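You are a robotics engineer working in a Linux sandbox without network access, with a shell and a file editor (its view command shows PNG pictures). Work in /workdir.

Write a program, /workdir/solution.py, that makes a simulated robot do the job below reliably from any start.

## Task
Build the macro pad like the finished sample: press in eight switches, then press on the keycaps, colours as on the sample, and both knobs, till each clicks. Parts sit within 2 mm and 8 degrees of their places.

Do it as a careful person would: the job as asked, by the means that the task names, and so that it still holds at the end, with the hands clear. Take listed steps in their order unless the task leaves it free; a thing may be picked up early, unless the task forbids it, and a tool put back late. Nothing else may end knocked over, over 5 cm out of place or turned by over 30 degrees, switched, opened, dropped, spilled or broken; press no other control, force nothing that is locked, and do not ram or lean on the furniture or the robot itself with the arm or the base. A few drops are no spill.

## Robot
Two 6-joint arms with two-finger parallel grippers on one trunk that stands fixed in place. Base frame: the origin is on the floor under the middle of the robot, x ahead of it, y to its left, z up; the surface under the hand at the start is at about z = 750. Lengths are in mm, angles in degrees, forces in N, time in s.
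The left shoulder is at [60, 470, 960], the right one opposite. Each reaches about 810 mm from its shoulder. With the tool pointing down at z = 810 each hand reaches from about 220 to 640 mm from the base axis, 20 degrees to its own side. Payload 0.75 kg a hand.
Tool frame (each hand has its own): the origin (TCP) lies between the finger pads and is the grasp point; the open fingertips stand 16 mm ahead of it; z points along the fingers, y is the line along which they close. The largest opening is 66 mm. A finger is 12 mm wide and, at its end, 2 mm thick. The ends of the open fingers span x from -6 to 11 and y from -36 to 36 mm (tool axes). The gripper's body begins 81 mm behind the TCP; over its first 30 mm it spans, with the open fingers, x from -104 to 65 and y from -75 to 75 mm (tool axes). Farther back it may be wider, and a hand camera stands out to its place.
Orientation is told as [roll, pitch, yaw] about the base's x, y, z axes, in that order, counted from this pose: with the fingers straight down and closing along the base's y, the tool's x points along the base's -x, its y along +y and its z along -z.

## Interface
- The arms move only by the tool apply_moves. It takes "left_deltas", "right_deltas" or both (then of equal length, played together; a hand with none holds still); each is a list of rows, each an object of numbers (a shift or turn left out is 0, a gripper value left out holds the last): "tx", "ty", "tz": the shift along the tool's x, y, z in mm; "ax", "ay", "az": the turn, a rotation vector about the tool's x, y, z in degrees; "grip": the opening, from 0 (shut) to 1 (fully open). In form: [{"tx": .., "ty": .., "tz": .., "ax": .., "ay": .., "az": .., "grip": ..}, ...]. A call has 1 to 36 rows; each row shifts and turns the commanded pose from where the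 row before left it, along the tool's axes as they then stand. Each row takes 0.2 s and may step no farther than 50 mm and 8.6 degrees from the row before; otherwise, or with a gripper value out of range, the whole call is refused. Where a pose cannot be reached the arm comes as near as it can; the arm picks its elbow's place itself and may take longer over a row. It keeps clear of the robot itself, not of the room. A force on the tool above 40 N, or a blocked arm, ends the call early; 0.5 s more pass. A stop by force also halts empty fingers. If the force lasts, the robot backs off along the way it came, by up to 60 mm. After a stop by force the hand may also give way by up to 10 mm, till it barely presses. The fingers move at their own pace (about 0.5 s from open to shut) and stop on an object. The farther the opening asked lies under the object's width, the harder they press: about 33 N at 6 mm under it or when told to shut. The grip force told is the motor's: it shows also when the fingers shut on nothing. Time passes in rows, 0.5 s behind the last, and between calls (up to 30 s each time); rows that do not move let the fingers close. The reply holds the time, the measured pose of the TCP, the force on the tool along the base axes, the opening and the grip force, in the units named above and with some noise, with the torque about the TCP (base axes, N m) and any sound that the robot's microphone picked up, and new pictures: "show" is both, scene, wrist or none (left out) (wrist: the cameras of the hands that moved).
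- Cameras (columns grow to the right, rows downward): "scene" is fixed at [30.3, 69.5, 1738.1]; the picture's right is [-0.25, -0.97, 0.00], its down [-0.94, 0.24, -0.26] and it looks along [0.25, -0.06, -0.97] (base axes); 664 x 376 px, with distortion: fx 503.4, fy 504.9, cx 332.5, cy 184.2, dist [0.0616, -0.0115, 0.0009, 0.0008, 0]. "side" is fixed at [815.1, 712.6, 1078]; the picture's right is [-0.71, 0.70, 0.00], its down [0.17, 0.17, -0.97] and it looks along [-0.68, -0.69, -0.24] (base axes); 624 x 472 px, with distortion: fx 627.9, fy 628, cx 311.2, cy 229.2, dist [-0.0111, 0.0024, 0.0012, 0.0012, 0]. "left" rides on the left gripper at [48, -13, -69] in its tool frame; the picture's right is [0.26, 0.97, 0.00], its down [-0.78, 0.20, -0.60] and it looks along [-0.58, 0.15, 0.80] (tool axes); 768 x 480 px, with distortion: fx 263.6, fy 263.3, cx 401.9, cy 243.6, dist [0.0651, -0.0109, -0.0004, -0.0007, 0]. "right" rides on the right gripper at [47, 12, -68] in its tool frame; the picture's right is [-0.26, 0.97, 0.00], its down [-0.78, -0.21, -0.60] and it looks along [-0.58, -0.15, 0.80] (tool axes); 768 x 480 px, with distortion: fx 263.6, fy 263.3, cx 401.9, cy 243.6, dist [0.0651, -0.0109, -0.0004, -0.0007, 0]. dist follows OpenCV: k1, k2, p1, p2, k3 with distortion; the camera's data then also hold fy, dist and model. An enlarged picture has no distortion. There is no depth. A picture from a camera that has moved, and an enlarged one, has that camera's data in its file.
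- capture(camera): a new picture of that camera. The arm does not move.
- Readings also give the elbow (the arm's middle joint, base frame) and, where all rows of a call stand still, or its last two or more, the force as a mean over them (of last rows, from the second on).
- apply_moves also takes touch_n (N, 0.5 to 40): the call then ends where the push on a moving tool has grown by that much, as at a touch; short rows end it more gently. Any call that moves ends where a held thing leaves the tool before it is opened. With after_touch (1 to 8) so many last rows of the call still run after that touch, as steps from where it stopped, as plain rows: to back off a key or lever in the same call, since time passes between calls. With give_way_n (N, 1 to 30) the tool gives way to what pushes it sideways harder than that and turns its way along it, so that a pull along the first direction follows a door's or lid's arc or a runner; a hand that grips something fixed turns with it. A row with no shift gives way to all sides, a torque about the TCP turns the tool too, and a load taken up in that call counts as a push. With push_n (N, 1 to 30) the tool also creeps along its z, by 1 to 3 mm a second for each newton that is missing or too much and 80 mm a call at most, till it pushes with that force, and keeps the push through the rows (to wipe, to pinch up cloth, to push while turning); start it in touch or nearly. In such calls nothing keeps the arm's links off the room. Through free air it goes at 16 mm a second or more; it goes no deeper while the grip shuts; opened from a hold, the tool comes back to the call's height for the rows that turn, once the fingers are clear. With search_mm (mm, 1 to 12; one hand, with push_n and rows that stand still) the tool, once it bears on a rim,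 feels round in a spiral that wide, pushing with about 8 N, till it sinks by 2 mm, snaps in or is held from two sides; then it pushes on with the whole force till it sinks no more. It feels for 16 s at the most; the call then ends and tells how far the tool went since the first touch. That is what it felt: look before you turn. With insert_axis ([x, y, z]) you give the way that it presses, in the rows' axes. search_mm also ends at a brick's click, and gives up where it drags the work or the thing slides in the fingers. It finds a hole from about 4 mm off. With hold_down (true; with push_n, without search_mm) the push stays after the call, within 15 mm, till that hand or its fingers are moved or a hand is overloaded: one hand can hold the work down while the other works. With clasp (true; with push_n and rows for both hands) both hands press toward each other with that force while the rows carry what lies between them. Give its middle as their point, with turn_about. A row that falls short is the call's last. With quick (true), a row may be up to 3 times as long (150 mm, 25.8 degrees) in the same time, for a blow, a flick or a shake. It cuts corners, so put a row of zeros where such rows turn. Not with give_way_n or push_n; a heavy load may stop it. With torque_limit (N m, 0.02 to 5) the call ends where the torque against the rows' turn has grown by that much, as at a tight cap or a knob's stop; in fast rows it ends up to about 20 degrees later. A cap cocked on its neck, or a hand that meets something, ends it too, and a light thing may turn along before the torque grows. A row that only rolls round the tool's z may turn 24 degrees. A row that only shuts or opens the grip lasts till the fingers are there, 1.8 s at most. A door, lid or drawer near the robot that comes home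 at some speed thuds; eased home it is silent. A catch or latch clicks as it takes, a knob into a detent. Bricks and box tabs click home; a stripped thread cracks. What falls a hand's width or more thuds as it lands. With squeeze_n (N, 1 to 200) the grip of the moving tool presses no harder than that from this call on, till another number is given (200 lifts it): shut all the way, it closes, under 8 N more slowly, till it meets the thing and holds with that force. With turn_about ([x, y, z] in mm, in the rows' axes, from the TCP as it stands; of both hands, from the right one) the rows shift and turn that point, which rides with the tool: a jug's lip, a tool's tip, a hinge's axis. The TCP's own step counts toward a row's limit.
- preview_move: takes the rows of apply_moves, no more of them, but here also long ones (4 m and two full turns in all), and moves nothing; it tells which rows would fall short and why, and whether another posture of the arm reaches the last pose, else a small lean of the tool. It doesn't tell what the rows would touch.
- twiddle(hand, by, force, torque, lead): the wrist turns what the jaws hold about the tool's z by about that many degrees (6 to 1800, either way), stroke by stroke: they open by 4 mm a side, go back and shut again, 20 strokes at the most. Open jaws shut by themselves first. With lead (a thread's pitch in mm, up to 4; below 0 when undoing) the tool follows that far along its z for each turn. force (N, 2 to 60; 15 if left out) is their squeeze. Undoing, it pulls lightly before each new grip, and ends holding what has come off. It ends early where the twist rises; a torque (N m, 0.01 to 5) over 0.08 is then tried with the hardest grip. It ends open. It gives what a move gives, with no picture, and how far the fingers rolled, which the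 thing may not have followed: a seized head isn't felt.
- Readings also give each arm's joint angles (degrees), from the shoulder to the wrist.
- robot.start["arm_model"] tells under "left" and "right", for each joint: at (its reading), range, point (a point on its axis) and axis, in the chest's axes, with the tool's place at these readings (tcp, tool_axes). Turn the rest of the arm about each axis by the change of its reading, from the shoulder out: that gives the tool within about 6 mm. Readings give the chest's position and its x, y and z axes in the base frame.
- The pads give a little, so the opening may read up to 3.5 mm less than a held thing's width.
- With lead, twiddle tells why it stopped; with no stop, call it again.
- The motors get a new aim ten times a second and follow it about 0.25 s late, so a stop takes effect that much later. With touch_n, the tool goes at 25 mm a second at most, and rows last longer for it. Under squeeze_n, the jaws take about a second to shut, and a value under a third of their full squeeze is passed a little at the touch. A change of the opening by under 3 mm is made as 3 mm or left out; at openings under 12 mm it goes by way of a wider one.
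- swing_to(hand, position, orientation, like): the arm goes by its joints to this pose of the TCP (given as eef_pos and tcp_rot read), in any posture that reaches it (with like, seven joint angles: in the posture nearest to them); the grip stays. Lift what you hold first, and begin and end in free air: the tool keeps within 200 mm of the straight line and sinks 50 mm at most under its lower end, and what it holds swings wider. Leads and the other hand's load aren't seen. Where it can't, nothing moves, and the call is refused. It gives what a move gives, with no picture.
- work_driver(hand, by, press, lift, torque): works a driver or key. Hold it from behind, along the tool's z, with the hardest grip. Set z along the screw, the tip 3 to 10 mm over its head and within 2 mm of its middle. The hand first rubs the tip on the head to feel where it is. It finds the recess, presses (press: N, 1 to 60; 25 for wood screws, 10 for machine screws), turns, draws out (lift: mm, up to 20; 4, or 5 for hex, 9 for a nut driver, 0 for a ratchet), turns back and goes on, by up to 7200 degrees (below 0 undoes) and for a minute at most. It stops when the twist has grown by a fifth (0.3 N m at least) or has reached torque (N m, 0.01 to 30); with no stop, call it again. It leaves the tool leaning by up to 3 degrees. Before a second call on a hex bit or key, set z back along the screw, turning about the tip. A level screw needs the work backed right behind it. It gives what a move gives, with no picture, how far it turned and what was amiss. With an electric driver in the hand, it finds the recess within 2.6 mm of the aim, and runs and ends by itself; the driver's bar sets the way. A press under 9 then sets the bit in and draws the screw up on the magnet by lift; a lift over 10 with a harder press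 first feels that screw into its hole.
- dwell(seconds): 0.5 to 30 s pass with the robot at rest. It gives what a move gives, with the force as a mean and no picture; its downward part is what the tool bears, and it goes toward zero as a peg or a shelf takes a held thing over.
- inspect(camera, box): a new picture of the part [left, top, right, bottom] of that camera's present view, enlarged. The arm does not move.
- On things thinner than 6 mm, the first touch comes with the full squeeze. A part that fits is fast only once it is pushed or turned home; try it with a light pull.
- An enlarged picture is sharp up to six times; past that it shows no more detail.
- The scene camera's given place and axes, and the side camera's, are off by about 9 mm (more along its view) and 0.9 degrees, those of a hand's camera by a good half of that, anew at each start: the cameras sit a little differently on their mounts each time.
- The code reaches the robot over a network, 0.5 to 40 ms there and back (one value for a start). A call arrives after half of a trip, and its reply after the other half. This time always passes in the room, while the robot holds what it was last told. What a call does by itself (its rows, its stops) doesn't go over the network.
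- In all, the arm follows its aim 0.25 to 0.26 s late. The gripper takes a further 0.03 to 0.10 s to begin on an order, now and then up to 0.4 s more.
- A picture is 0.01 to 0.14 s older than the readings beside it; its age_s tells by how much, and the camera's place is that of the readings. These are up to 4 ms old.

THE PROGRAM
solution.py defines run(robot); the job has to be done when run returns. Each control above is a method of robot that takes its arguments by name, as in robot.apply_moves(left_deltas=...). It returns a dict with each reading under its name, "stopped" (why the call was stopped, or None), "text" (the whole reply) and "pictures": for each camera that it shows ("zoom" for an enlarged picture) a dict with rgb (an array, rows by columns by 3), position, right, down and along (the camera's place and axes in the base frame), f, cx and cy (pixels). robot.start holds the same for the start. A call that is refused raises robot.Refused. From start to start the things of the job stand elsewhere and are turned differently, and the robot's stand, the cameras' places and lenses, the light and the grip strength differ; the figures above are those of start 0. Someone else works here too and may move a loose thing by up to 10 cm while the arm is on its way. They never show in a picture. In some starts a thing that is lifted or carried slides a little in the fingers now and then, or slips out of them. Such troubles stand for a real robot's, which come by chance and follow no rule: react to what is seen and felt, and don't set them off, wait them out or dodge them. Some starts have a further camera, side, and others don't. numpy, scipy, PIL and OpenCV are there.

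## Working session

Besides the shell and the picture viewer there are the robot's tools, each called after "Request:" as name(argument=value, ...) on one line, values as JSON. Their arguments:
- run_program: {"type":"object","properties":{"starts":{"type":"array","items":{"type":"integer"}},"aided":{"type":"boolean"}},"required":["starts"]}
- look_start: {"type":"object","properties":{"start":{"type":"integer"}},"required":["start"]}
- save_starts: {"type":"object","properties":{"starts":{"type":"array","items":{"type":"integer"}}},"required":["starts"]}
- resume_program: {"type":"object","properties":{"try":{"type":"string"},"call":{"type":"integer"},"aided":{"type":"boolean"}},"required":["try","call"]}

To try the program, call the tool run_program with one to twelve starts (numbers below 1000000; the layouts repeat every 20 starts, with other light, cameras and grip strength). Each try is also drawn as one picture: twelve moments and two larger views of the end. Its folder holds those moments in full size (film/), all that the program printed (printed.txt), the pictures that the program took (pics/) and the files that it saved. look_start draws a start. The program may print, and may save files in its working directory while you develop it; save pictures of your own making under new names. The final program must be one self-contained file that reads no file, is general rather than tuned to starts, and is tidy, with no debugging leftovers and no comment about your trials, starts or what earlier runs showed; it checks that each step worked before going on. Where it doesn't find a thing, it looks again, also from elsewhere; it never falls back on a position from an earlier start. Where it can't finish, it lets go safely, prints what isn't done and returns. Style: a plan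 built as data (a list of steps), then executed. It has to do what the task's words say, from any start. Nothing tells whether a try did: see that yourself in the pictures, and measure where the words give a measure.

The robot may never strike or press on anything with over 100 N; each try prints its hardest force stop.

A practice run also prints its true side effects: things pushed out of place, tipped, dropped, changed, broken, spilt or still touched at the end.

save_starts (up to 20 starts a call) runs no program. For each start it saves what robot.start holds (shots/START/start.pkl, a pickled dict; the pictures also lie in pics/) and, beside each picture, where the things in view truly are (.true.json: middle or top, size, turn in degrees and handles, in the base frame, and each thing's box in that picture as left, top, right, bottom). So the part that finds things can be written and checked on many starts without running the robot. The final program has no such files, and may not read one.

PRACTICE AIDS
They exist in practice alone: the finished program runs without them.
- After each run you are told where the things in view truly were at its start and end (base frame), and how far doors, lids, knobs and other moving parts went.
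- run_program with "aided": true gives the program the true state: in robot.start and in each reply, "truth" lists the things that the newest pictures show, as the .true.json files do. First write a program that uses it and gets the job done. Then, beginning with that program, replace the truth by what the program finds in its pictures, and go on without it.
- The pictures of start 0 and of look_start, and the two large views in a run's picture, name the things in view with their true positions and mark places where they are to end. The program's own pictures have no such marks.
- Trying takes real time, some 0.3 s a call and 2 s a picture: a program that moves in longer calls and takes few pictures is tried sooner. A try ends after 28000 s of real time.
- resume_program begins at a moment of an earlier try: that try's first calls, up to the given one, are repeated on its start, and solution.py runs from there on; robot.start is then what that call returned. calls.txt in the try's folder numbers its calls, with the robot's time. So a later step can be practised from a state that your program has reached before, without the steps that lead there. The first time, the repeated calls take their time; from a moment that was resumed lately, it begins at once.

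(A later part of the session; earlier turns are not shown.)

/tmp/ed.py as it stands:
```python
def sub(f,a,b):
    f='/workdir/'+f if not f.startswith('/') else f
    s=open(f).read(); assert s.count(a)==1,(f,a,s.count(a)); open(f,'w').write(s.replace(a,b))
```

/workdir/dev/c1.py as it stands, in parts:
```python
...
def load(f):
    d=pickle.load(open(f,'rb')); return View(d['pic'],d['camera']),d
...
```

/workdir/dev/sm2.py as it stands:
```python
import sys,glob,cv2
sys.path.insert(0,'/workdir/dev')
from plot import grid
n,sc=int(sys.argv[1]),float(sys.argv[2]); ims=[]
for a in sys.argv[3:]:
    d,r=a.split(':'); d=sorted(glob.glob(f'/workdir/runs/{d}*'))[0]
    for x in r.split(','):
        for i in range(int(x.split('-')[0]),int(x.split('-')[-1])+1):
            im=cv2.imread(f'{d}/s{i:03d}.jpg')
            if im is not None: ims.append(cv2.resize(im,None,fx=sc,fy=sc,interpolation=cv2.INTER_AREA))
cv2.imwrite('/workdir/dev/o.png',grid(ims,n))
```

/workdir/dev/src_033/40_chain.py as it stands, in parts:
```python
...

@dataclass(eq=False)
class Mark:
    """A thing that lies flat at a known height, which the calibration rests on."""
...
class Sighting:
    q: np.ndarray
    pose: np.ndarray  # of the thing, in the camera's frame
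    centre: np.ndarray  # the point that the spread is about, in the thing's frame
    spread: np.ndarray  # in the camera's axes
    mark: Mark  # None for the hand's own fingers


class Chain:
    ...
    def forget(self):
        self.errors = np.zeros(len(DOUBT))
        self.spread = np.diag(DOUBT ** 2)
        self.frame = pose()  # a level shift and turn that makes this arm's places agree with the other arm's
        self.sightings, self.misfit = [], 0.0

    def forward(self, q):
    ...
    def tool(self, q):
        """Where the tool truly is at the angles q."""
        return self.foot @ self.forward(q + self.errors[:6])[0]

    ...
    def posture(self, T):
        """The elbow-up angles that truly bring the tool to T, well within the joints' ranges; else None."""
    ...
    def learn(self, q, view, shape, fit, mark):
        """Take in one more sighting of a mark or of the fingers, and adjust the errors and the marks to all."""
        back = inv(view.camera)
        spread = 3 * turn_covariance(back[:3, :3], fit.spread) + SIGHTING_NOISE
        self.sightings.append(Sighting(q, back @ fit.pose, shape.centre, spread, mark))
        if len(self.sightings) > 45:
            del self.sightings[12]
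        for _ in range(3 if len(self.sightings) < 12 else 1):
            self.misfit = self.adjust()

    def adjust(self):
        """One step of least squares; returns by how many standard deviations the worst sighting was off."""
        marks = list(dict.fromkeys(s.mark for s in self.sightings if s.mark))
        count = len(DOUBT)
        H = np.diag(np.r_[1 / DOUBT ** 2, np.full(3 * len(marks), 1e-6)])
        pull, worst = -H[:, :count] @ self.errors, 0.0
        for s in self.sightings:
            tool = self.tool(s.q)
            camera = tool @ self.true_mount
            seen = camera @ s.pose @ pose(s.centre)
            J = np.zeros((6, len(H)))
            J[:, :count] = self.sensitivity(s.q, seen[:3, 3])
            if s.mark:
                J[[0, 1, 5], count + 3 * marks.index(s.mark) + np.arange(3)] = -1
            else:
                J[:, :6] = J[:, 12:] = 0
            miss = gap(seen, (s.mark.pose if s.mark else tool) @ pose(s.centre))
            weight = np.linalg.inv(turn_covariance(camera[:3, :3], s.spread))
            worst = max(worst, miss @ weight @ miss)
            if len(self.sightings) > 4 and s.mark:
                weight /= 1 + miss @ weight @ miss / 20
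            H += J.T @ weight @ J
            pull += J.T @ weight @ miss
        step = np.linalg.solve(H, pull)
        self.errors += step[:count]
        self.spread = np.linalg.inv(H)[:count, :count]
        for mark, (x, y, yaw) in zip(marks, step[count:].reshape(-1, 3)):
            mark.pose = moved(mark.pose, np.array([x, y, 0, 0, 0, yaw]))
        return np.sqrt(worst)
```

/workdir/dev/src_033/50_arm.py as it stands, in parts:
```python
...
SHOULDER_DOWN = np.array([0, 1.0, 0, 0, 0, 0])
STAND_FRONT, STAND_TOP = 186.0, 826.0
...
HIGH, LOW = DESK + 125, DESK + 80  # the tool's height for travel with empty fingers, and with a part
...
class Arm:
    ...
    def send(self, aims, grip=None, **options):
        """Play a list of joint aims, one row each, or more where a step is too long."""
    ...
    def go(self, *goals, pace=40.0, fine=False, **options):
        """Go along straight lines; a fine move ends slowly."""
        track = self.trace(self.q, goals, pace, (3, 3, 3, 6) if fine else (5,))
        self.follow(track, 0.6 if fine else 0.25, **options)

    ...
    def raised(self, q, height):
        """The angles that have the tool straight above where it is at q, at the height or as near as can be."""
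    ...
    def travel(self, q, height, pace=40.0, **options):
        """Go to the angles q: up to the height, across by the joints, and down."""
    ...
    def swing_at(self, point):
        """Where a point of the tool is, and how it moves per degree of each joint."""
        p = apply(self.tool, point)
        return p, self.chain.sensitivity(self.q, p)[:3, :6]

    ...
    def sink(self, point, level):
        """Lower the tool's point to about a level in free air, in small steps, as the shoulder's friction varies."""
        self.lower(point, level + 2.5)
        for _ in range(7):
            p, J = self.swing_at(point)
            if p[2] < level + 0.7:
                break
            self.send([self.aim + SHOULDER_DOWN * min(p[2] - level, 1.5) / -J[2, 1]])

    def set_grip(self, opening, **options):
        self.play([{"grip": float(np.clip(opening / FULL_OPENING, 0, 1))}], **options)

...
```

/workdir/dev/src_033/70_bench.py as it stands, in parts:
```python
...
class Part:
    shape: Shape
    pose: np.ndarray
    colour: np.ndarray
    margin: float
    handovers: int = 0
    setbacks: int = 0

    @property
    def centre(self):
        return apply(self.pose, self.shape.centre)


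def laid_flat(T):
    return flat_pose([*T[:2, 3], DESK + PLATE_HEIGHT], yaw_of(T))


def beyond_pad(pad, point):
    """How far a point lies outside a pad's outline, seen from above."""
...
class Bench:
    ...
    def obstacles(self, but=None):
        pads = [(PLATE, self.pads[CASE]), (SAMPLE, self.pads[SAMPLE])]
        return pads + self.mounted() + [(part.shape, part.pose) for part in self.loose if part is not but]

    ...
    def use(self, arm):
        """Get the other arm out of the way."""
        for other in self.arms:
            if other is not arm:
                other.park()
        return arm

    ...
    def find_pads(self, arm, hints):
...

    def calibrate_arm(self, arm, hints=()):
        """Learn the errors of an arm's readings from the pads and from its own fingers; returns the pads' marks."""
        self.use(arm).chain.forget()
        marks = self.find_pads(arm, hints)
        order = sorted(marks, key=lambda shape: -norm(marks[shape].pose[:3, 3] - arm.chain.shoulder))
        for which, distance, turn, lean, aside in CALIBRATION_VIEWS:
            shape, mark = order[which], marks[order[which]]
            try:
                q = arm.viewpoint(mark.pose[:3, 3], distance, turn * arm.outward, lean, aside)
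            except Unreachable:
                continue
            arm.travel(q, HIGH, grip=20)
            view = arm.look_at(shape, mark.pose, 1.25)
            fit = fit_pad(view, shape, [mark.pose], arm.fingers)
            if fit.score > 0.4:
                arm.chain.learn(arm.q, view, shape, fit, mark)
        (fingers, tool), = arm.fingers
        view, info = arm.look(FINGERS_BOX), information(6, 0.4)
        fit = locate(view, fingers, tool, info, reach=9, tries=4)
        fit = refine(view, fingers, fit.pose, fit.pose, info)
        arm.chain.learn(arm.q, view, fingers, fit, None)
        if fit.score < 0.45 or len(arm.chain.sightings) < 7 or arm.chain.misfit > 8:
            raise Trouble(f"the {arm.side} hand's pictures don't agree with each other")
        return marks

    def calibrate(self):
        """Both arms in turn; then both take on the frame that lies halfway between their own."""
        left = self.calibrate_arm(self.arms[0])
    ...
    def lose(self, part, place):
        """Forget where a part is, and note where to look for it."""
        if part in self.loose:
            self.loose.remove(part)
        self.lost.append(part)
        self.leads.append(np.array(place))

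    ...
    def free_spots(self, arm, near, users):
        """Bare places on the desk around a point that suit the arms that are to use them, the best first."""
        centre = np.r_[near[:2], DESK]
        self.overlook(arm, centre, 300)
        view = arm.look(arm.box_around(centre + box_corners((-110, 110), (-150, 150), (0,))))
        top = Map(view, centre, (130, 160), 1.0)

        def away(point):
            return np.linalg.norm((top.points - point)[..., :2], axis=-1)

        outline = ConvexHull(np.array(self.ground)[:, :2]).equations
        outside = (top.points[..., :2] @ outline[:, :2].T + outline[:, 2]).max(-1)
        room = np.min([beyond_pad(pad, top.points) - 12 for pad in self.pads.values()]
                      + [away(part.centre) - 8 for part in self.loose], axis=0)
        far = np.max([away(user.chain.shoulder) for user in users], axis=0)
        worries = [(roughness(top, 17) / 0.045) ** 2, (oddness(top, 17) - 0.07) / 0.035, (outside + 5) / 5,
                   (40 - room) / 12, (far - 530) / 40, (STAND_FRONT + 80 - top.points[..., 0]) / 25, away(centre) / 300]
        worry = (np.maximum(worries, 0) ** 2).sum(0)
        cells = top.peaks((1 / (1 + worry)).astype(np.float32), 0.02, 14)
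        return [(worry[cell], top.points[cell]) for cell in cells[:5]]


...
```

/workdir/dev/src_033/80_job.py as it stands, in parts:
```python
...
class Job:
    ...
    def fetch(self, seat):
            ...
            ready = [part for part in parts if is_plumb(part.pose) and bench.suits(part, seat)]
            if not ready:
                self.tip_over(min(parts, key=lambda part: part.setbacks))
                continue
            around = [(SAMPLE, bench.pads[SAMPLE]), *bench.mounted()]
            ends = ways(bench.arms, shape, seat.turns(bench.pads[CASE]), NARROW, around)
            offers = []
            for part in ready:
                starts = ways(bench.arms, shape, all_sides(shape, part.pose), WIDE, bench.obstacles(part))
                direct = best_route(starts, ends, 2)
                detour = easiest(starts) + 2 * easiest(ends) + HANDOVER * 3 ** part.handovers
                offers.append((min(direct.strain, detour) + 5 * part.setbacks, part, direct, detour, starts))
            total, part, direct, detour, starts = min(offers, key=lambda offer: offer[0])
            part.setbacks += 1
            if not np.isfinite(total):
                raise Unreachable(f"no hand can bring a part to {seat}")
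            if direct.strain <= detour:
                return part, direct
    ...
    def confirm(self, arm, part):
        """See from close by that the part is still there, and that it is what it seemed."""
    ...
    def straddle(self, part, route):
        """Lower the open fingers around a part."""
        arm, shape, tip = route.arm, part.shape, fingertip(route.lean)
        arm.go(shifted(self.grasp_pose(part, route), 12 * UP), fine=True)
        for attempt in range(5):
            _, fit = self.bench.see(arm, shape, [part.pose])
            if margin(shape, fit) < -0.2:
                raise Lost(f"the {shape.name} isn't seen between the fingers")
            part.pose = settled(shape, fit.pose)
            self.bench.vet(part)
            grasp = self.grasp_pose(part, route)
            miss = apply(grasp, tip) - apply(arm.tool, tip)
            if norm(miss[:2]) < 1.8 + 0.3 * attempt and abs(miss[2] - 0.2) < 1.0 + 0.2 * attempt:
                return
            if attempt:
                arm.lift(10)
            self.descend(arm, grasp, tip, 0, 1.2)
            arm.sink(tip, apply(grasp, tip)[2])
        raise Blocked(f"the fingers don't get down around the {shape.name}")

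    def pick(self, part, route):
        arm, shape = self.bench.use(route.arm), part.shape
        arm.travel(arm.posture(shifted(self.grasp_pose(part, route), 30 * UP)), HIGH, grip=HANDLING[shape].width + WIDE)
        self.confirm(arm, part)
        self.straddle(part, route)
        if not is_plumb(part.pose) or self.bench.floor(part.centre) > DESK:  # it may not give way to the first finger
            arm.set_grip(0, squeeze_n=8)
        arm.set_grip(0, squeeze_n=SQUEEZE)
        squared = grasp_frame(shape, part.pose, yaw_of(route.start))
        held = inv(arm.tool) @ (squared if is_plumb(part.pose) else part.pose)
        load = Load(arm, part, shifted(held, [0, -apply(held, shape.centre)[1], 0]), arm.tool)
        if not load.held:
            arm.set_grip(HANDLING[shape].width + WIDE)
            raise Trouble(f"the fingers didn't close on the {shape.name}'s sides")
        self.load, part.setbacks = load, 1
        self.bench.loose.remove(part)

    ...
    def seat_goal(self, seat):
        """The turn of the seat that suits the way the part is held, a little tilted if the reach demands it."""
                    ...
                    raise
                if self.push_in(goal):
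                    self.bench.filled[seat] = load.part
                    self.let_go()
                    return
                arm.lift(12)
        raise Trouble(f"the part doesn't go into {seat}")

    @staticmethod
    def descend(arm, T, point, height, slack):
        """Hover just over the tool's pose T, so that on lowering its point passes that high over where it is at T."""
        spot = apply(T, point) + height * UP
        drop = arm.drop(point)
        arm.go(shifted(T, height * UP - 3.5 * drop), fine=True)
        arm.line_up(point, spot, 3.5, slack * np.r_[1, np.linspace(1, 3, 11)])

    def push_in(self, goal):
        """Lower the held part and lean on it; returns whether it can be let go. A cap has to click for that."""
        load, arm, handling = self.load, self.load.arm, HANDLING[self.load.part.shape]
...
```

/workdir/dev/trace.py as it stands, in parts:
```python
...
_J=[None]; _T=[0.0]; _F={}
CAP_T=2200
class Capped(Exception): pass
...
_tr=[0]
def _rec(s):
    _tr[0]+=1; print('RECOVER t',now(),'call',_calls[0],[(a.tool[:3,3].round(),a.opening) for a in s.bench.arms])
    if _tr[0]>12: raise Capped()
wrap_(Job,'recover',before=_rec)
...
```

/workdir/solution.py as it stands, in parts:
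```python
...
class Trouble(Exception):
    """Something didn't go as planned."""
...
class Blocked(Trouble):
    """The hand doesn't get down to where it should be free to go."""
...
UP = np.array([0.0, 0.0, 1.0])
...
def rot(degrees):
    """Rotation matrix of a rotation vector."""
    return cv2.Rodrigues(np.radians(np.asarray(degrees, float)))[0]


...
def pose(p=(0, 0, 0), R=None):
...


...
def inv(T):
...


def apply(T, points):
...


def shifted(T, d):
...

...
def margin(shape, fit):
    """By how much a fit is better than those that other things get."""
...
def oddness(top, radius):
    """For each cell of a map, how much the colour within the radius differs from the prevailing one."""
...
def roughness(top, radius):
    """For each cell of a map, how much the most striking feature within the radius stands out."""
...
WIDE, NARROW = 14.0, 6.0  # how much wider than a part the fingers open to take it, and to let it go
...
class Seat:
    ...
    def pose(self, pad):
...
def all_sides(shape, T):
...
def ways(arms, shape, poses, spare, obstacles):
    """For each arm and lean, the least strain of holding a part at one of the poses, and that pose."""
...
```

View /workdir/dev/o.png

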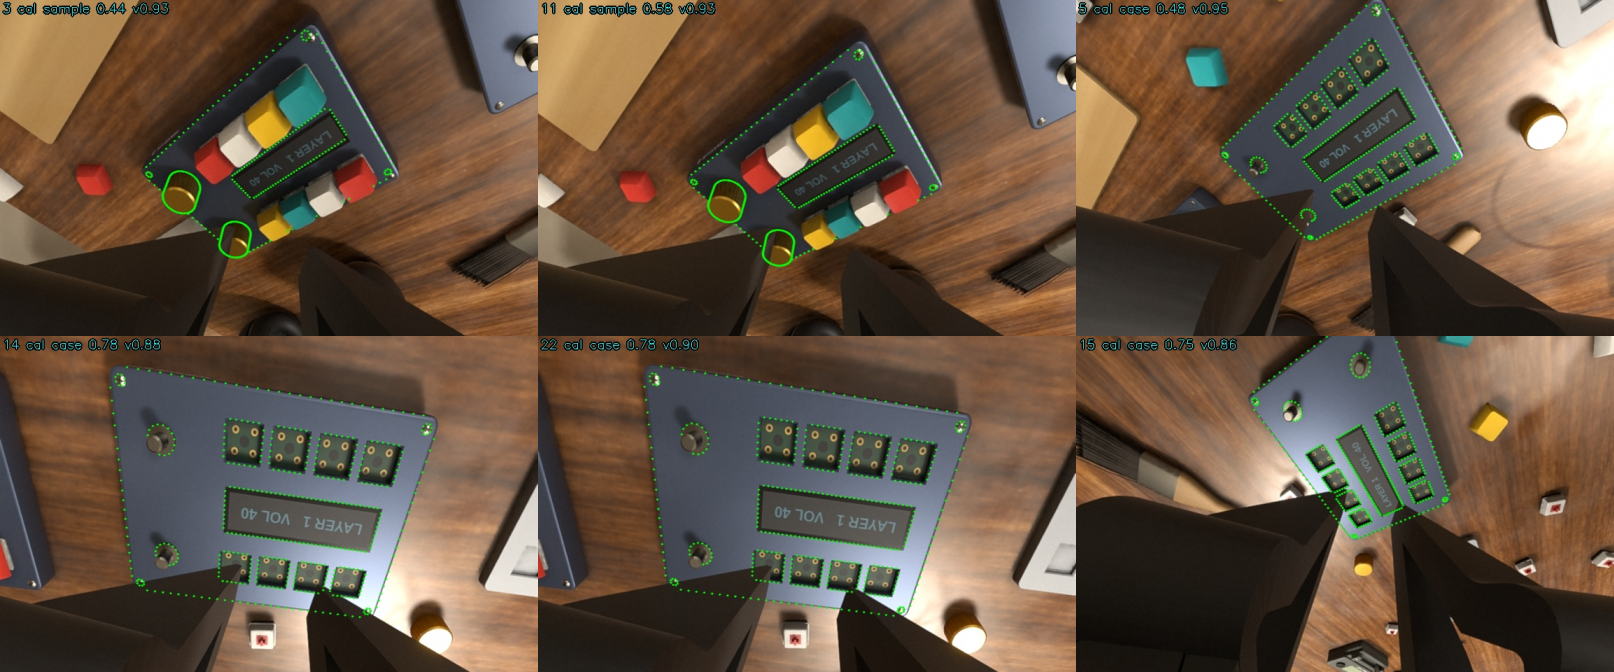

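```bash
cd /workdir && F='snap .* case \|LOST PAD\|FOUND PAD\|resync'; grep -B14 -A22 "doesn't sit in switch 3" runs/033_start57/log.txt | grep -v "$F" | cut -c1-150; echo ......; grep -B8 -A14 "between the fingers" runs/033_start57/log.txt | grep -v "$F" | cut -c1-150;  echo ......; grep -B8 -A14 "between the fingers" runs/033_start81/log.txt | grep -v "$F" | cut -c1-150; echo ......; grep -B22 "get down around" runs/033_start72/log.txt | grep -v "$F" | cut -c1-150;  echo ......; grep -B8 -A16 "knob 2: the left" runs/033_start60/log.txt | grep -v "$F" | cut -c1-150
```

```text
     sank -0.42 in 4
  snap 56 straddle switch 0.62 v1.00 [370.8 192.2 750. ] yaw 78 tilt 0 moved [ 0.4 -0.3  1.2 -0.2 -0.3  0.1] t 287.3
   held 14.5 [ 0.3 -0.1 -1.4] t 288.5
INSERT switch 3 t 288.5
  snap 57 see_load switch 0.61 v0.83 [460.9  88.3 795.4] yaw 90 tilt 0 moved [ 0.3  0.2 -0.3 -0.1 -0.1 -0.2] t 291.2
     lined miss [-0.22 -0.15] h 3.2 tries 3.1 stretch 558 tilt 1 lag [[-0.0, 0.7, 0.1], [-0.0, 0.4, 0.2]]
     F0 at 0.07 0.02 4.52 f [-9.8  9.9  3. ] op 14.5
     F3 at 0.17 0.22 4.42 f [ 3.9 -2.  11. ] op 14.5
     F6 at 0.07 0.12 4.42 f [-9.5  9.5  7.5] op 14.5
  snap 59 see_load switch 0.62 v0.83 [462.8  86.7 766.9] yaw 90 tilt 0 moved [ 0.2 -0.3 -0.1  0.  -0.   0.1] t 301.3
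PRESS switch 3 t 304.8
  snap 61 check_seated switch 0.69 v1.00 [462.5  85.1 766.2] yaw -88 tilt 20 moved [ -0.1  -1.9   1.7 -19.7   0.2   1.9] t 304.8
press home switch 3: the part doesn't sit in switch 3
RECOVER t 304.8 call 295 [(array([464.,  86., 816.]), 20.5), (array([ 268., -469., 1005.]), 66.0)]
spots [(0.2, [337.0, 135.0]), (0.4, [341.0, 162.0]), (0.4, [377.0, 141.0]), (0.6, [335.0, 199.0]), (0.7, [379.0, 219.0])]
PICK switch [462.5  85.1 766.2] yaw -88 tilt 20 by left lean 0 yaw -88 strain 49.9 t 314.2 call 307
  snap 65 confirm switch 0.75 v1.00 [462.8  84.4 765.8] yaw -88 tilt 20 moved [ 0.4 -0.7 -0.4  0.   0.2 -0.1] t 317.6
  snap 66 straddle switch 0.74 v1.00 [462.7  84.1 765.8] yaw -88 tilt 20 moved [-0.1 -0.3 -0.   0.1  0.2 -0.1] t 319.7
     lined miss [ 0.42 -0.6 ] h 4.0 tries 0.0 stretch 561 tilt 0 lag [[0.0, 0.1, 0.2], [-0.0, 0.3, -0.1]]
     sank 0.67 in 2
  snap 67 straddle switch 0.71 v1.00 [462.5  84.6 765.6] yaw -88 tilt 20 moved [-0.2  0.5 -0.2  0.  -0.   0. ] t 322.7
   held 14.5 [-0.3 -0.1  0.2] t 326.1
PUT [340. 135. 772.] lean 0 part [337.3 134.6 752.8] yaw 0 tilt 20 t 326.1
     F2 at 329.00 141.62 748.76 f [0.  0.3 4.4] op 14.5
scan [332. 136. 758.] 200 15 True t 335.8 loose 15
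  snap 68 spots [332. 136. 760.]
  snap 69 id switch 0.67 v1.00 [334. 136. 752.] t0 at [333. 136. 759.] fl 750.0
PICK switch [397.4 262.9 753.3] yaw 12 tilt 0 by left lean 0 yaw 12 strain 1.1 t 337.5 call 327
  snap 70 confirm switch 0.70 v1.00 [396.7 264.  748.3] yaw 12 tilt 0 moved [-0.7  1.1 -5.  -0.1  0.1  0.1] t 341.0
  snap 71 straddle switch 0.61 v1.00 [397.1 263.5 749.3] yaw 12 tilt 0 moved [ 0.4 -0.5  1.  -0.3  0.2 -0.1] t 342.9
......
     F3 at -0.27 -0.28 17.21 f [-3.5  2.6  7. ] op 0.0
     F6 at -0.70 -0.02 17.02 f [-11.    7.9   8.7] op 0.0
     F9 at -0.79 -0.02 16.72 f [ 1.  -0.8  9.9] op 0.0
   !! 492.1 ['heard: snap'] None [515. 111. 796.]
     F12 at -0.79 -0.22 15.92 f [-1.   0.  11.6] op 0.0
PICK switch [326.4 285.4 751.4] yaw 52 tilt 0 by left lean 15 yaw 52 strain 5.9 t 493.6 call 460
  snap 102 confirm switch 0.69 v1.00 [326.4 285.5 748.5] yaw 52 tilt 0 moved [ 0.   0.  -2.9 -0.1 -0.2  0.1] t 497.3
  snap 103 straddle switch 0.01 v1.00 [325.4 288.5 749.3] yaw 41 tilt 0 moved [ -1.    3.    0.7   0.    0.  -11.1] t 499.4
press home switch 7: the switch isn't seen between the fingers
RECOVER t 499.4 call 464 [(array([330., 289., 782.]), 30.0), (array([ 268., -469., 1005.]), 66.0)]
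PICK switch [326.4 285.5 748.5] yaw 52 tilt 0 by left lean 15 yaw 52 strain 6.1 t 506.9 call 475
  snap 106 confirm switch 0.01 v1.00 [321.1 290.2 746. ] yaw 51 tilt 0 moved [-5.3  4.7 -2.5 -0.  -0.  -0.4] t 511.0
press home switch 7: the switch isn't where it was seen
RECOVER t 511.0 call 477 [(array([330., 289., 799.]), 30.0), (array([ 268., -469., 1005.]), 66.0)]
scan [326. 285. 756.] 200 15 True t 518.5 loose 11
......
     F0 at 0.15 0.07 18.40 f [-8.   7.7  3.3] op 0.0
     F3 at 0.24 0.25 18.29 f [-0.1 -0.6  4.5] op 0.0
     F6 at 0.18 0.22 18.08 f [-7.5  7.3  9.2] op 0.0
   !! 299.6 ['heard: snap'] None [487.  76. 796.]
     F9 at 0.20 0.64 17.78 f [ 4.2 -2.6 12.4] op 0.0
PICK switch [352.7 104.2 752. ] yaw 80 tilt 0 by left lean 8 yaw 80 strain 5.0 t 301.1 call 272
  snap 52 confirm switch 0.57 v1.00 [351.3 108.3 749.8] yaw 80 tilt 0 moved [-1.4  4.1 -2.2 -0.1 -0.3 -0.1] t 304.3
  snap 53 straddle switch 0.05 v1.00 [350.6 109.4 749.6] yaw 79 tilt 0 moved [-0.6  1.1 -0.1 -0.   0.  -0.3] t 306.3
press home switch 3: the switch isn't seen between the fingers
RECOVER t 306.3 call 276 [(array([353., 110., 783.]), 30.0), (array([ 270., -469., 1004.]), 65.8)]
PICK switch [429.9  10.8 751.3] yaw 79 tilt 0 by left lean 15 yaw 169 strain 5.5 t 314.4 call 287
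  snap 56 confirm switch 0.59 v1.00 [428.3  12.5 750.1] yaw 79 tilt 0 moved [-1.6  1.7 -1.2  0.2 -0.1 -0.1] t 321.5
  snap 57 straddle switch 0.60 v1.00 [428.4  12.4 750.2] yaw 78 tilt 0 moved [ 0.1 -0.1  0.1  0.2 -0.1 -0.1] t 323.4
     lined miss [0.03 0.18] h 2.8 tries 0.0 stretch 544 tilt 15 lag [[0.0, 0.0, 0.1], [-0.0, 0.2, 0.1]]
     sank -1.09 in 3
  snap 58 straddle switch 0.55 v1.00 [428.1  12.4 750.3] yaw 78 tilt 0 moved [-0.3  0.1  0.1  0.3 -0.2 -0. ] t 327.1
   held 14.5 [ 2.1  0.  -1.1] t 328.3
INSERT switch 3 t 328.3
  snap 59 see_load switch 0.51 v0.83 [486.2  53.1 797.4] yaw 89 tilt 1 moved [-0.1  1.4 -0.7 -0.5 -0.1  0.5] t 338.1
......
  snap 129 straddle cap 0.62 v1.00 [ 383.8 -157.8  750.6] yaw -11 tilt 0 moved [-0.1  0.1  0.4 -0.3  0.1  0.1] t 718.9
   held 16.3 [-0.8  0.  -1.2] t 720.1
PUT [245.  34. 768.] lean 0 part [247.2  34.  751.2] yaw 180 tilt 0 t 720.1
     F2 at 238.85 37.21 750.80 f [-2.6 -9.4  6.3] op 16.3
PICK cap [247.5  28.6 751. ] yaw 180 tilt 0 by left lean 0 yaw 180 strain 0.0 t 732.8 call 638
  snap 130 confirm cap 0.68 v1.00 [246.3  28.6 750.3] yaw 180 tilt 0 moved [-1.2 -0.  -0.8 -0.5 -0.1 -0.2] t 746.1
  snap 131 straddle cap 0.67 v1.00 [246.1  28.5 750.1] yaw 180 tilt 2 moved [-0.2 -0.2 -0.2  0.1 -1.6 -0.1] t 748.2
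     lined miss [ 0.35 -0.55] h 3.9 tries 0.0 stretch 476 tilt 0 lag [[0.2, 0.2, -0.0], [0.1, 0.1, 0.1]]
     sank 2.85 in 8
  snap 132 straddle cap 0.69 v1.00 [246.5  28.6 750. ] yaw 180 tilt 2 moved [ 0.6  0.1 -0.  -0.  -1.6  0.1] t 755.7
     lined miss [ 0.76 -0.48] h 4.2 tries 2.1 stretch 475 tilt 1 lag [[0.2, 0.3, -0.0], [-0.0, 0.0, -0.0]]
     sank 2.36 in 8
  snap 133 straddle cap 0.69 v1.00 [246.4  28.7 750.3] yaw 180 tilt 2 moved [ 0.   0.1  0.3 -0.1 -1.7  0.1] t 767.8
     lined miss [-1.13 -0.19] h 3.9 tries 0.0 stretch 475 tilt 0 lag [[0.2, 0.4, -0.0], [-0.0, -0.0, 0.0]]
     sank 2.42 in 8
  snap 134 straddle cap 0.69 v1.00 [246.4  28.7 750.2] yaw 180 tilt 2 moved [ 0.1  0.  -0.1  0.  -1.6 -0.1] t 776.4
     lined miss [-0.7  -0.95] h 2.9 tries 1.0 stretch 475 tilt 0 lag [[0.2, 0.4, -0.0], [0.1, -0.0, 0.2]]
     sank 2.49 in 8
  snap 135 straddle cap 0.70 v1.00 [246.4  28.7 750.3] yaw 180 tilt 2 moved [ 0.2  0.1  0.1 -0.1 -1.7  0.1] t 786.7
     lined miss [0.31 0.96] h 4.1 tries 0.0 stretch 476 tilt 0 lag [[0.2, 0.4, -0.0], [0.1, -0.0, 0.1]]
     sank 2.42 in 8
press home cap 5: the fingers don't get down around the cap
......
     sank -1.30 in 3
  snap 148 straddle knob 0.66 v1.00 [249.1 161.5 749.1] yaw -14 tilt 0 moved [-0.   0.   0.1 -0.1 -0.  -0.5] t 873.8
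     lined miss [-0.62  0.4 ] h 3.3 tries 3.1 stretch 355 tilt 1 lag [[-0.1, 0.3, -0.1], [-0.1, -0.3, -0.2]]
     sank -0.06 in 2
  snap 149 straddle knob 0.67 v1.00 [249.3 161.5 749.3] yaw -13 tilt 0 moved [ 0.2 -0.1  0.2 -0.1 -0.   1. ] t 883.3
   held 18.8 [ 0.8  0.1 -0.3] t 884.5
INSERT knob 2 t 884.5
   !! 886.8 [] stopped in row 6 (left hand): the held thing left the tool; the commanded pose is now the measured one [246. 162. 769.]
press home knob 2: the left hand was stopped in row 6 (left hand): the held thing left the tool; the commanded pose is now the measured one
RECOVER t 886.8 call 729 [(array([345., 101., 833.]), 0.0), (array([ 269., -471., 1004.]), 65.9)]
scan [300. 128. 804.] 200 15 True t 895.5 loose 0
  snap 152 spots [300. 128. 760.]
  snap 153 id knob 0.71 v1.00 [297.  59. 750.] t0 at [298.  58. 759.] fl 750.0
PICK knob [296.8  59.4 749.9] yaw 11 tilt 0 by left lean 0 yaw 11 strain 0.0 t 899.2 call 746
  snap 154 confirm knob 0.84 v1.00 [296.8  59.6 748.9] yaw 10 tilt 0 moved [ 0.1  0.2 -1.  -0.1 -0.  -1.3] t 903.2
  snap 155 straddle knob 0.85 v1.00 [297.   59.5 749.2] yaw 11 tilt 0 moved [ 0.2 -0.1  0.2  0.  -0.1  0.9] t 905.6
     lined miss [ 0.13 -1.06] h 3.7 tries 0.0 stretch 470 tilt 0 lag [[0.0, 0.2, -0.1], [-0.0, 0.1, 0.0]]
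     sank -0.60 in 3
  snap 156 straddle knob 0.83 v1.00 [297.1  59.8 749.2] yaw 11 tilt 0 moved [ 0.1  0.2  0.  -0.1 -0.2  0.4] t 909.5
```

```bash
cd /workdir && cat dev/exp10.py; grep -c "held thing left" runs/03[0-3]*/log.txt | grep -v ":0"; grep -A40 "get down around the cap" runs/033_start72/log.txt | grep "PICK\|PUT\|held\|sank\|spots\|INSERT" | cut -c1-150; python3 dev/sm2.py 3 0.6 033_start72:130,131,133
```

```text
def dropall(job):
    b=job.bench; L=b.arms[0]; rng=np.random.default_rng(int(L.q[0]*100)%1000)
    parts=[p for p in b.loose if p.centre[1]>20]
    parts=[p for p in parts if p.shape is KNOB]+[p for p in parts if p.shape is CAP][:4]+[p for p in parts if p.shape is SWITCH][:5]
    for k,part in enumerate(parts):
        try:
            starts=ways([L],part.shape,all_sides(part.shape,part.pose),WIDE,b.obstacles(part))
            job.pick(part,best_route(starts,starts))
            c=part.centre
            T=shifted(L.tool,(LOW-L.tool[2,3])*UP)
            T=pose(T[:3,3],T[:3,:3]@rot([0,rng.uniform(-1,1)*20+(45 if k%2 else -10),0]))
            L.go(shifted(L.tool,40*UP),T)
            job.load=None; L.set_grip(40); L.play([{}]*3)
            print('DROPPED',part.shape.name,c.round())
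            b.overlook(L,np.r_[c[:2],760],200,15,grip=66)
            v=L.look(L.box_around(np.r_[c[:2],760]+box_corners((-75,75),(-110,110),(0,))))
            snap(v,[],'over '+part.shape.name)
            pts=[p for p,m in spots(v,np.r_[c[:2],760],(75,110)) if m>.1 and all(beyond_pad(pad,p)>0 for pad in b.pads.values()) and all(norm((p-o.centre)[:2])>13 for o in b.loose)]
            pts=sorted(pts,key=lambda p:norm(p-c))[:1]
            for p in pts:
                snap(L.look(L.box_around(p+box_corners((-25,25),(-25,25),(0,)))),[],f'{part.shape.name} far {p.round()}')
                for yaw in (0,90):
                    try: L.travel(L.posture(pose(p+45*UP,tool_turn(L.chain.heading(p)+yaw))),830,grip=32)
                    except Unreachable: continue
                    snap(L.look(L.box_around(p+box_corners((-20,20),(-20,20),(-10,10)))),[],f'{part.shape.name} near {p.round()}',L.fingers)
                b.loose.append(Part(part.shape,flat_pose(p-part.shape.centre),part.colour,0))
        except Trouble as t: print('TROUBLE',t); job.recover()
PLAN[3:]=[Step('drop',dropall,(),1),PLAN[-1]]
runs/031_start46/log.txt:2
runs/031_start54/log.txt:6
runs/033_start60/log.txt:2
PICK cap [246.3  28.7 750.3] yaw 180 tilt 0 by left lean 0 yaw 180 strain 0.0 t 804.8 call 710
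     sank 2.47 in 8
     sank -1.27 in 4
   held 16.7 [ 1.1  0.  -1.7] t 830.0
INSERT cap 5 t 830.0
spots [(0.1, [310.0, -38.0]), (0.1, [309.0, -133.0]), (3.2, [256.0, 32.0]), (4.2, [353.0, -186.0]), (8.3, [340.0, 30.0])]
PICK cap [334.6 -92.  756.3] yaw 3 tilt 27 by right lean 0 yaw 3 strain 40.6 t 858.7 call 752
     sank 0.60 in 3
   held 16.3 [ 0.1 -0.   0.1] t 873.2
PUT [313. -38. 772.] lean 0 part [309.9 -38.  752.9] yaw 0 tilt 27 t 873.2
  snap 147 spots [311. -40. 760.]
PICK cap [312.  -39.7 756.6] yaw -1 tilt 0 by left lean 0 yaw 179 strain 1.0 t 882.8 call 774
```

View /workdir/dev/o.png

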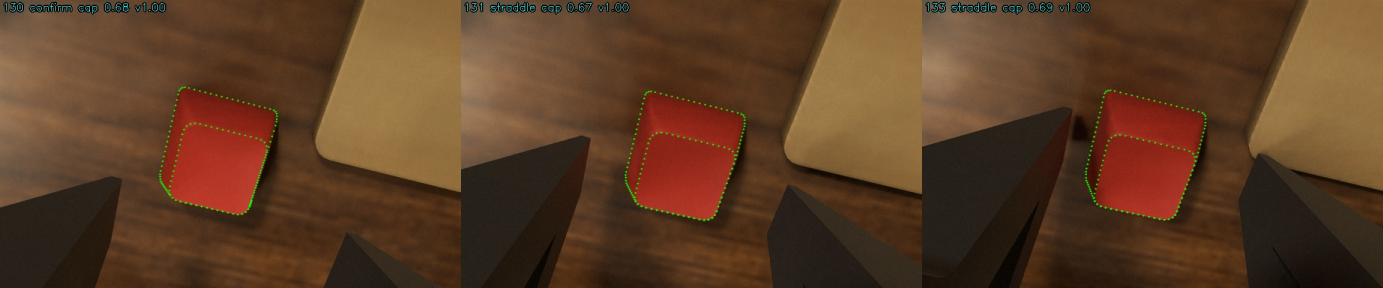

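```bash
cd /workdir && cat > /tmp/e.py <<'E'
from ed import sub
# calibration outliers
sub('src/40_chain.py','''    mark: Mark  # None for the hand's own fingers
''','''    mark: Mark  # None for the hand's own fingers
    misfit: float = 0.0  # in standard deviations
''')
sub('src/40_chain.py','''@dataclass
class Sighting:''','''@dataclass(eq=False)
class Sighting:''')
sub('src/40_chain.py','''        self.sightings, self.misfit = [], 0.0
''','''        self.sightings = []
''')
sub('src/40_chain.py','''        if len(self.sightings) > 45:
            del self.sightings[12]
        for _ in range(3 if len(self.sightings) < 12 else 1):
            self.misfit = self.adjust()

    def adjust(self):
        """One step of least squares; returns by how many standard deviations the worst sighting was off."""
''','''        if len(self.sightings) > 50:
            del self.sightings[20]
        self.adjust(3 if len(self.sightings) < 20 else 1)

    @property
    def misfit(self):
        return max(s.misfit for s in self.sightings)

    def weed(self):
        """Drop the sightings that disagree with the others."""
        while self.misfit > 5.5 and len(self.sightings) > 4:
            self.sightings.remove(max(self.sightings, key=lambda s: s.misfit))
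            self.adjust(3)

    def adjust(self, steps):
        for _ in range(steps):
            self.improve()

    def improve(self):
        """One step of least squares."""
''')
sub('src/40_chain.py','''        pull, worst = -H[:, :count] @ self.errors, 0.0
''','''        pull = -H[:, :count] @ self.errors
''')
sub('src/40_chain.py','''            worst = max(worst, miss @ weight @ miss)
            if len(self.sightings) > 4 and s.mark:
                weight /= 1 + miss @ weight @ miss / 20
''','''            s.misfit = np.sqrt(miss @ weight @ miss)
            if len(self.sightings) > 4 and s.mark:
                weight /= 1 + s.misfit ** 2 / 20
''')
sub('src/40_chain.py','''        return np.sqrt(worst)
''','')
sub('src/70_bench.py','''    def calibrate_arm(self, arm, hints=()):
        """Learn the errors of an arm's readings from the pads and from its own fingers; returns the pads' marks."""
        self.use(arm).chain.forget()
        marks = self.find_pads(arm, hints)
        order''','''    @staticmethod
    def study_pads(arm, marks):
        order''')
sub('src/70_bench.py','''                arm.chain.learn(arm.q, view, shape, fit, mark)
        (fingers, tool), = arm.fingers
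''','''                arm.chain.learn(arm.q, view, shape, fit, mark)
        arm.chain.weed()

    def calibrate_arm(self, arm, hints=()):
        """Learn the errors of an arm's readings from the pads and from its own fingers; returns the pads' marks."""
        self.use(arm).chain.forget()
        marks = self.find_pads(arm, hints)
        for _ in range(3):
            if len(arm.chain.sightings) < 7:
                self.study_pads(arm, marks)
        (fingers, tool), = arm.fingers
''')
sub('src/70_bench.py','''        if fit.score < 0.45 or len(arm.chain.sightings) < 7 or arm.chain.misfit > 8:
''','''        if fit.score < 0.45 or len(arm.chain.sightings) < 8 or arm.chain.misfit > 8:
''')
# the other sides after a failure
sub('src/70_bench.py','''    setbacks: int = 0

    @property
    def centre(self):
        return apply(self.pose, self.shape.centre)
''','''    setbacks: int = 0
    tried: np.ndarray = field(default_factory=lambda: UP)  # the line along which the jaws last closed in on it

    @property
    def centre(self):
        return apply(self.pose, self.shape.centre)

    def sides(self):
        """The frames to take it by. After a failure, every other try goes across the last one."""
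        frames = all_sides(self.shape, self.pose)
        return [T for T in frames if self.setbacks % 2 == 0 or abs(T[:3, 1] @ self.tried) < 0.8] or frames
''')
sub('src/80_job.py','''ways(bench.arms, shape, all_sides(shape, part.pose), WIDE, bench.obstacles(part))
                direct''','''ways(bench.arms, shape, part.sides(), WIDE, bench.obstacles(part))
                direct''')
sub('src/80_job.py','''        self.confirm(arm, part)
        self.straddle(part, route)
''','''        self.confirm(arm, part)
        part.tried = route.start[:3, 1]
        self.straddle(part, route)
''')
sub('src/80_job.py','''        self.load, part.setbacks = load, 1
''','''        self.load, part.setbacks, part.tried = load, 1, UP
''')
sub('src/80_job.py','''            if margin(shape, fit) < -0.2:
''','''            if margin(shape, fit) < -0.2:
                self.bench.lose(part, part.centre)
''')
sub('src/50_arm.py','''        for _ in range(7):
            p, J = self.swing_at(point)
            if p[2] < level + 0.7:
                break
            self.send([self.aim + SHOULDER_DOWN * min(p[2] - level, 1.5) / -J[2, 1]])
''','''        for _ in range(10):
            p, J = self.swing_at(point)
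            if p[2] < level + 0.7:
                return
            self.send([self.aim + SHOULDER_DOWN * min(p[2] - level, 1.5) / -J[2, 1]])
        if p[2] > level + 1.5:
            raise Blocked(f"something is under the {self.side} hand's fingers")
''')
sub('src/70_bench.py','''        worries = [(roughness(top, 17) / 0.045) ** 2, (oddness(top, 17) - 0.07) / 0.035, (outside + 5) / 5,
                   (40 - room) / 12, (far - 530) / 40, (STAND_FRONT + 80 - top.points[..., 0]) / 25, away(centre) / 300]
''','''        worries = [(roughness(top, 17) / 0.045) ** 2, np.minimum(roughness(top, 25) / 0.03 - 1, 1.7),
                   (oddness(top, 17) - 0.07) / 0.035, (outside + 5) / 5, (40 - room) / 12, (far - 530) / 40,
                   (STAND_FRONT + 80 - top.points[..., 0]) / 25, away(centre) / 300]
''')
E
PYTHONPATH=dev python3 /tmp/e.py && cat > dev/exp11.py <<'E'

# ---- dev: drop some parts on purpose
CAP_T=3500
_rng=np.random.default_rng(5); _dropped=set()
_DROP={'switch 2','switch 5','switch 7','cap 2','cap 4','cap 7','knob 1','knob 2'}
_ins=Job.insert
def _insert(s,seat):
    if str(seat) in _DROP and str(seat) not in _dropped:
        _dropped.add(str(seat)); L=s.load.arm
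        rng=np.random.default_rng(int(abs(L.q[0])*1000))
        goal=L.posture(shifted(s.seat_goal(seat),40*UP)@inv(s.load.pose))
        q=L.q+rng.uniform(0.1,0.9)*(goal-L.q)
        L.travel(L.raised(q,LOW),LOW)
        print('DROPPING',seat,L.tool[:3,3].round())
        T=L.tool
        try: L.go(pose(T[:3,3],T[:3,:3]@rot([0,rng.uniform(5,35),0])))
        except Unreachable: pass
        L.set_grip(30); L.set_grip(0)
        raise Trouble('dropped on purpose')
    return _ins(s,seat)
Job.insert=_insert
def _rec2(s): _tr[0]=min(_tr[0],5) if len(_dropped)<8 and _tr[0]<=12 and False else _tr[0]
E
sed -i 's/if _tr\[0\]>12: raise Capped()/if _tr[0]>CAP_R: raise Capped()/; s/^CAP_T=2200/CAP_T=2200; CAP_R=14/' dev/trace.py && sed -i '/^def _rec2/d; s/^CAP_T=3500/CAP_T=3500; CAP_R=30/' dev/exp11.py && python3 dev/build.py dev/dbg.py dev/trace.py dev/exp11.py && awk 'length>120' src/*.py; python3 -m pyflakes solution.py 2>/dev/null | head; grep -n "misfit" src/*.py dev/trace.py | cut -c1-120
```

```text
src/40_chain.py:56:    misfit: float = 0.0  # in standard deviations
src/40_chain.py:176:    def misfit(self):
src/40_chain.py:177:        return max(s.misfit for s in self.sightings)
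src/40_chain.py:181:        while self.misfit > 5.5 and len(self.sightings) > 4:
src/40_chain.py:182:            self.sightings.remove(max(self.sightings, key=lambda s: s.misfit))
src/40_chain.py:207:            s.misfit = np.sqrt(miss @ weight @ miss)
src/40_chain.py:209:                weight /= 1 + s.misfit ** 2 / 20
src/70_bench.py:153:        if fit.score < 0.45 or len(arm.chain.sightings) < 8 or arm.chain.misfit > 8:
dev/trace.py:29:def _cal(r,s,arm,*a): print('calibrated',arm.side,'t',now(),'n',len(arm.chain.sightings),'misfit',round(
dev/trace.py:58:    else: snap(view,[(shape,fit.pose)],f'cal {shape.name} {fit.score:.2f} v{fit.visible:.2f}',keep=False
```

Request:
run_program(starts=[0,2,7,13])

```text
start 0: the program ran to its end; ended at 3508 s after 2119 calls; force stops 0; side effects: none; picture: runs/034_start0/film.png
truly, at the start (base frame, mm): macro pad case middle [411.0, 113.0, 765.0], turned -81.0 degrees; key switch middle [257.0, 90.0, 758.0], turned 14.0 degrees; red blank keycap middle [359.0, -159.0, 755.0], turned 97.0 degrees; key switch middle [248.0, 283.0, 758.0], turned -62.0 degrees; white blank keycap middle [293.0, -94.0, 760.0], turned -177.0 degrees; key switch middle [467.0, 324.0, 758.0], turned 106.0 degrees; teal blank keycap middle [286.0, -225.0, 755.0], turned 29.0 degrees; key switch middle [494.0, 133.0, 758.0], turned 38.0 degrees; yellow blank keycap middle [290.0, 239.0, 755.0], turned 11.0 degrees; key switch middle [441.0, 219.0, 758.0], turned 11.0 degrees; teal blank keycap middle [260.0, 46.0, 755.0], turned 174.0 degrees; key switch middle [310.0, 357.0, 758.0], turned 115.0 degrees; yellow blank keycap middle [351.0, -203.0, 755.0], turned -147.0 degrees; key switch middle [256.0, 432.0, 758.0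], turned 20.0 degrees; white blank keycap middle [357.0, 214.0, 755.0], turned -72.0 degrees; key switch middle [226.0, 379.0, 758.0], turned 21.0 degrees
truly, at the end (base frame, mm): macro pad case middle [409.0, 114.0, 765.0], turned -82.0 degrees; key switch middle [375.0, 155.0, 771.0], turned 98.0 degrees; red blank keycap middle [359.0, -159.0, 755.0], turned 97.0 degrees; key switch middle [351.0, 287.0, 766.0], turned 47.0 degrees; white blank keycap middle [293.0, -94.0, 760.0], turned -177.0 degrees; key switch middle [381.0, 117.0, 771.0], turned 8.0 degrees; teal blank keycap middle [286.0, -225.0, 755.0], turned 29.0 degrees; key switch middle [446.0, 327.0, 757.0], turned -90.0 degrees; yellow blank keycap middle [290.0, 239.0, 755.0], turned 11.0 degrees; key switch middle [378.0, 136.0, 771.0], turned -82.0 degrees; teal blank keycap middle [260.0, 46.0, 755.0], turned 174.0 degrees; key switch middle [429.0, 163.0, 771.0], turned -171.0 degrees; yellow blank keycap middle [351.0, -203.0, 755.0], turned -147.0 degrees; key switch middle [384.0, 98.0, 771.0], turned 8.0 degrees; white blank keycap middle [357.0, 214.0, 755.0], turned -72.0 degrees; key switch middle [431.0, 144.0, 771.0], turned 98.0 degrees

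start 2: the program ran to its end; ended at 2112 s after 1538 calls; force stops 0; side effects: none; picture: runs/034_start2/film.png
truly, at the start (base frame, mm): macro pad case middle [398.0, 114.0, 765.0], turned -82.0 degrees; key switch middle [271.0, 119.0, 758.0], turned -91.0 degrees; red blank keycap middle [337.0, -197.0, 755.0], turned 46.0 degrees; key switch middle [484.0, 413.0, 758.0], turned 2.0 degrees; white blank keycap middle [298.0, 73.0, 755.0], turned -103.0 degrees; key switch middle [443.0, 420.0, 758.0], turned -126.0 degrees; teal blank keycap middle [262.0, -86.0, 760.0], turned 162.0 degrees; key switch middle [329.0, 460.0, 758.0], turned 166.0 degrees; yellow blank keycap middle [473.0, 252.0, 755.0], turned -42.0 degrees; key switch middle [310.0, 166.0, 758.0], turned 15.0 degrees; teal blank keycap middle [379.0, -137.0, 755.0], turned -136.0 degrees; key switch middle [231.0, 93.0, 758.0], turned 130.0 degrees; yellow blank keycap middle [236.0, 256.0, 755.0], turned -21.0 degrees; key switch middle [241.0, 159.0, 758.0], turned -90.0 degrees; white blank keycap middle [242.0, 0.0, 760.0], turned 120.0 degrees; key switch middle [502.0, 362.0, 758.0], turned 25.0 degrees
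truly, at the end (base frame, mm): macro pad case middle [391.0, 119.0, 765.0], turned -84.0 degrees; key switch middle [359.0, 161.0, 771.0], turned 6.0 degrees; red blank keycap middle [413.0, 167.0, 779.0], turned 6.0 degrees; key switch middle [363.0, 123.0, 771.0], turned -83.0 degrees; white blank keycap middle [415.0, 148.0, 779.0], turned -175.0 degrees; key switch middle [361.0, 142.0, 771.0], turned 96.0 degrees; teal blank keycap middle [359.0, 161.0, 779.0], turned -173.0 degrees; key switch middle [419.0, 110.0, 771.0], turned -84.0 degrees; yellow blank keycap middle [361.0, 142.0, 779.0], turned -84.0 degrees; key switch middle [417.0, 129.0, 771.0], turned 96.0 degrees; teal blank keycap middle [417.0, 129.0, 779.0], turned -85.0 degrees; key switch middle [413.0, 167.0, 771.0], turned -173.0 degrees; yellow blank keycap middle [419.0, 110.0, 779.0], turned -83.0 degrees; key switch middle [415.0, 148.0, 771.0], turned 6.0 degrees; white blank keycap middle [363.0, 123.0, 779.0], turned -174.0 degrees; key switch middle [365.0, 104.0, 771.0], turned -84.0 degrees

start 7: the program ran to its end; ended at 3509 s after 2040 calls; force stops 0; side effects: none; picture: runs/034_start7/film.png
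truly, at the start (base frame, mm): macro pad case middle [395.0, 30.0, 765.0], turned -90.0 degrees; key switch middle [460.0, 195.0, 758.0], turned 132.0 degrees; red blank keycap middle [328.0, -318.0, 755.0], turned 178.0 degrees; key switch middle [489.0, -21.0, 758.0], turned 149.0 degrees; white blank keycap middle [317.0, -159.0, 760.0], turned 51.0 degrees; key switch middle [291.0, 375.0, 758.0], turned -132.0 degrees; teal blank keycap middle [305.0, 126.0, 755.0], turned -54.0 degrees; key switch middle [421.0, 119.0, 758.0], turned 87.0 degrees; yellow blank keycap middle [373.0, -240.0, 755.0], turned 155.0 degrees; key switch middle [480.0, 19.0, 758.0], turned 132.0 degrees; teal blank keycap middle [380.0, -286.0, 755.0], turned -123.0 degrees; key switch middle [316.0, 40.0, 758.0], turned -31.0 degrees; yellow blank keycap middle [240.0, -309.0, 755.0], turned -105.0 degrees; key switch middle [492.0, 273.0, 758.0], turned 7.0 degrees; white blank keycap middle [240.0, -23.0, 755.0], turned -11.0 degrees; key switch middle [230.0, 59.0, 758.0], turned -45.0 degrees
truly, at the end (base frame, mm): macro pad case middle [395.0, 31.0, 765.0], turned -90.0 degrees; key switch middle [368.0, 56.0, 771.0], turned -180.0 degrees; red blank keycap middle [328.0, -318.0, 755.0], turned 178.0 degrees; key switch middle [422.0, 57.0, 771.0], turned -90.0 degrees; white blank keycap middle [317.0, -159.0, 760.0], turned 51.0 degrees; key switch middle [368.0, 37.0, 771.0], turned -90.0 degrees; teal blank keycap middle [305.0, 126.0, 755.0], turned -54.0 degrees; key switch middle [422.0, 38.0, 771.0], turned -90.0 degrees; yellow blank keycap middle [373.0, -240.0, 755.0], turned 155.0 degrees; key switch middle [421.0, 76.0, 771.0], turned -180.0 degrees;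 teal blank keycap middle [380.0, -286.0, 755.0], turned -123.0 degrees; key switch middle [367.0, 75.0, 771.0], turned 1.0 degrees; yellow blank keycap middle [240.0, -309.0, 755.0], turned -105.0 degrees; key switch middle [368.0, 18.0, 771.0], turned -89.0 degrees; white blank keycap middle [240.0, -23.0, 755.0], turned -11.0 degrees; key switch middle [383.0, 85.0, 775.0], turned -49.0 degrees

start 13: the program ran to its end; ended at 3501 s after 2059 calls; force stops 0; side effects: pad switch is still touched; picture: runs/034_start13/film.png
truly, at the start (base frame, mm): macro pad case middle [462.0, 51.0, 765.0], turned -86.0 degrees; key switch middle [379.0, 140.0, 758.0], turned 69.0 degrees; red blank keycap middle [357.0, 14.0, 755.0], turned -11.0 degrees; key switch middle [347.0, 385.0, 758.0], turned 81.0 degrees; white blank keycap middle [339.0, 122.0, 755.0], turned -107.0 degrees; key switch middle [576.0, 193.0, 758.0], turned -117.0 degrees; teal blank keycap middle [334.0, -195.0, 760.0], turned -176.0 degrees; key switch middle [327.0, 333.0, 758.0], turned 179.0 degrees; yellow blank keycap middle [366.0, 54.0, 755.0], turned -104.0 degrees; key switch middle [464.0, 170.0, 758.0], turned 33.0 degrees; teal blank keycap middle [369.0, -122.0, 760.0], turned -71.0 degrees; key switch middle [555.0, 273.0, 758.0], turned -91.0 degrees; yellow blank keycap middle [274.0, 15.0, 755.0], turned 52.0 degrees; key switch middle [417.0, 370.0, 758.0], turned 106.0 degrees; white blank keycap middle [319.0, 35.0, 755.0], turned -154.0 degrees; key switch middle [278.0, 97.0, 758.0], turned 87.0 degrees
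truly, at the end (base frame, mm): macro pad case middle [462.0, 52.0, 765.0], turned -86.0 degrees; key switch middle [33.0, 99.0, 147.0], turned 21.0 degrees; red blank keycap middle [357.0, 14.0, 755.0], turned -11.0 degrees; key switch middle [488.0, 60.0, 771.0], turned -86.0 degrees; white blank keycap middle [339.0, 122.0, 755.0], turned -107.0 degrees; key switch middle [487.0, 79.0, 771.0], turned -176.0 degrees; teal blank keycap middle [334.0, -195.0, 760.0], turned -176.0 degrees; key switch middle [486.0, 98.0, 771.0], turned -86.0 degrees; yellow blank keycap middle [366.0, 54.0, 755.0], turned -104.0 degrees; key switch middle [435.0, 57.0, 771.0], turned -86.0 degrees; teal blank keycap middle [369.0, -122.0, 760.0], turned -71.0 degrees; key switch middle [433.0, 76.0, 771.0], turned -86.0 degrees; yellow blank keycap middle [274.0, 15.0, 755.0], turned 52.0 degrees; key switch middle [436.0, 38.0, 771.0], turned -176.0 degrees; white blank keycap middle [319.0, 35.0, 755.0], turned -154.0 degrees; key switch middle [432.0, 95.0, 771.0], turned 94.0 degrees
```

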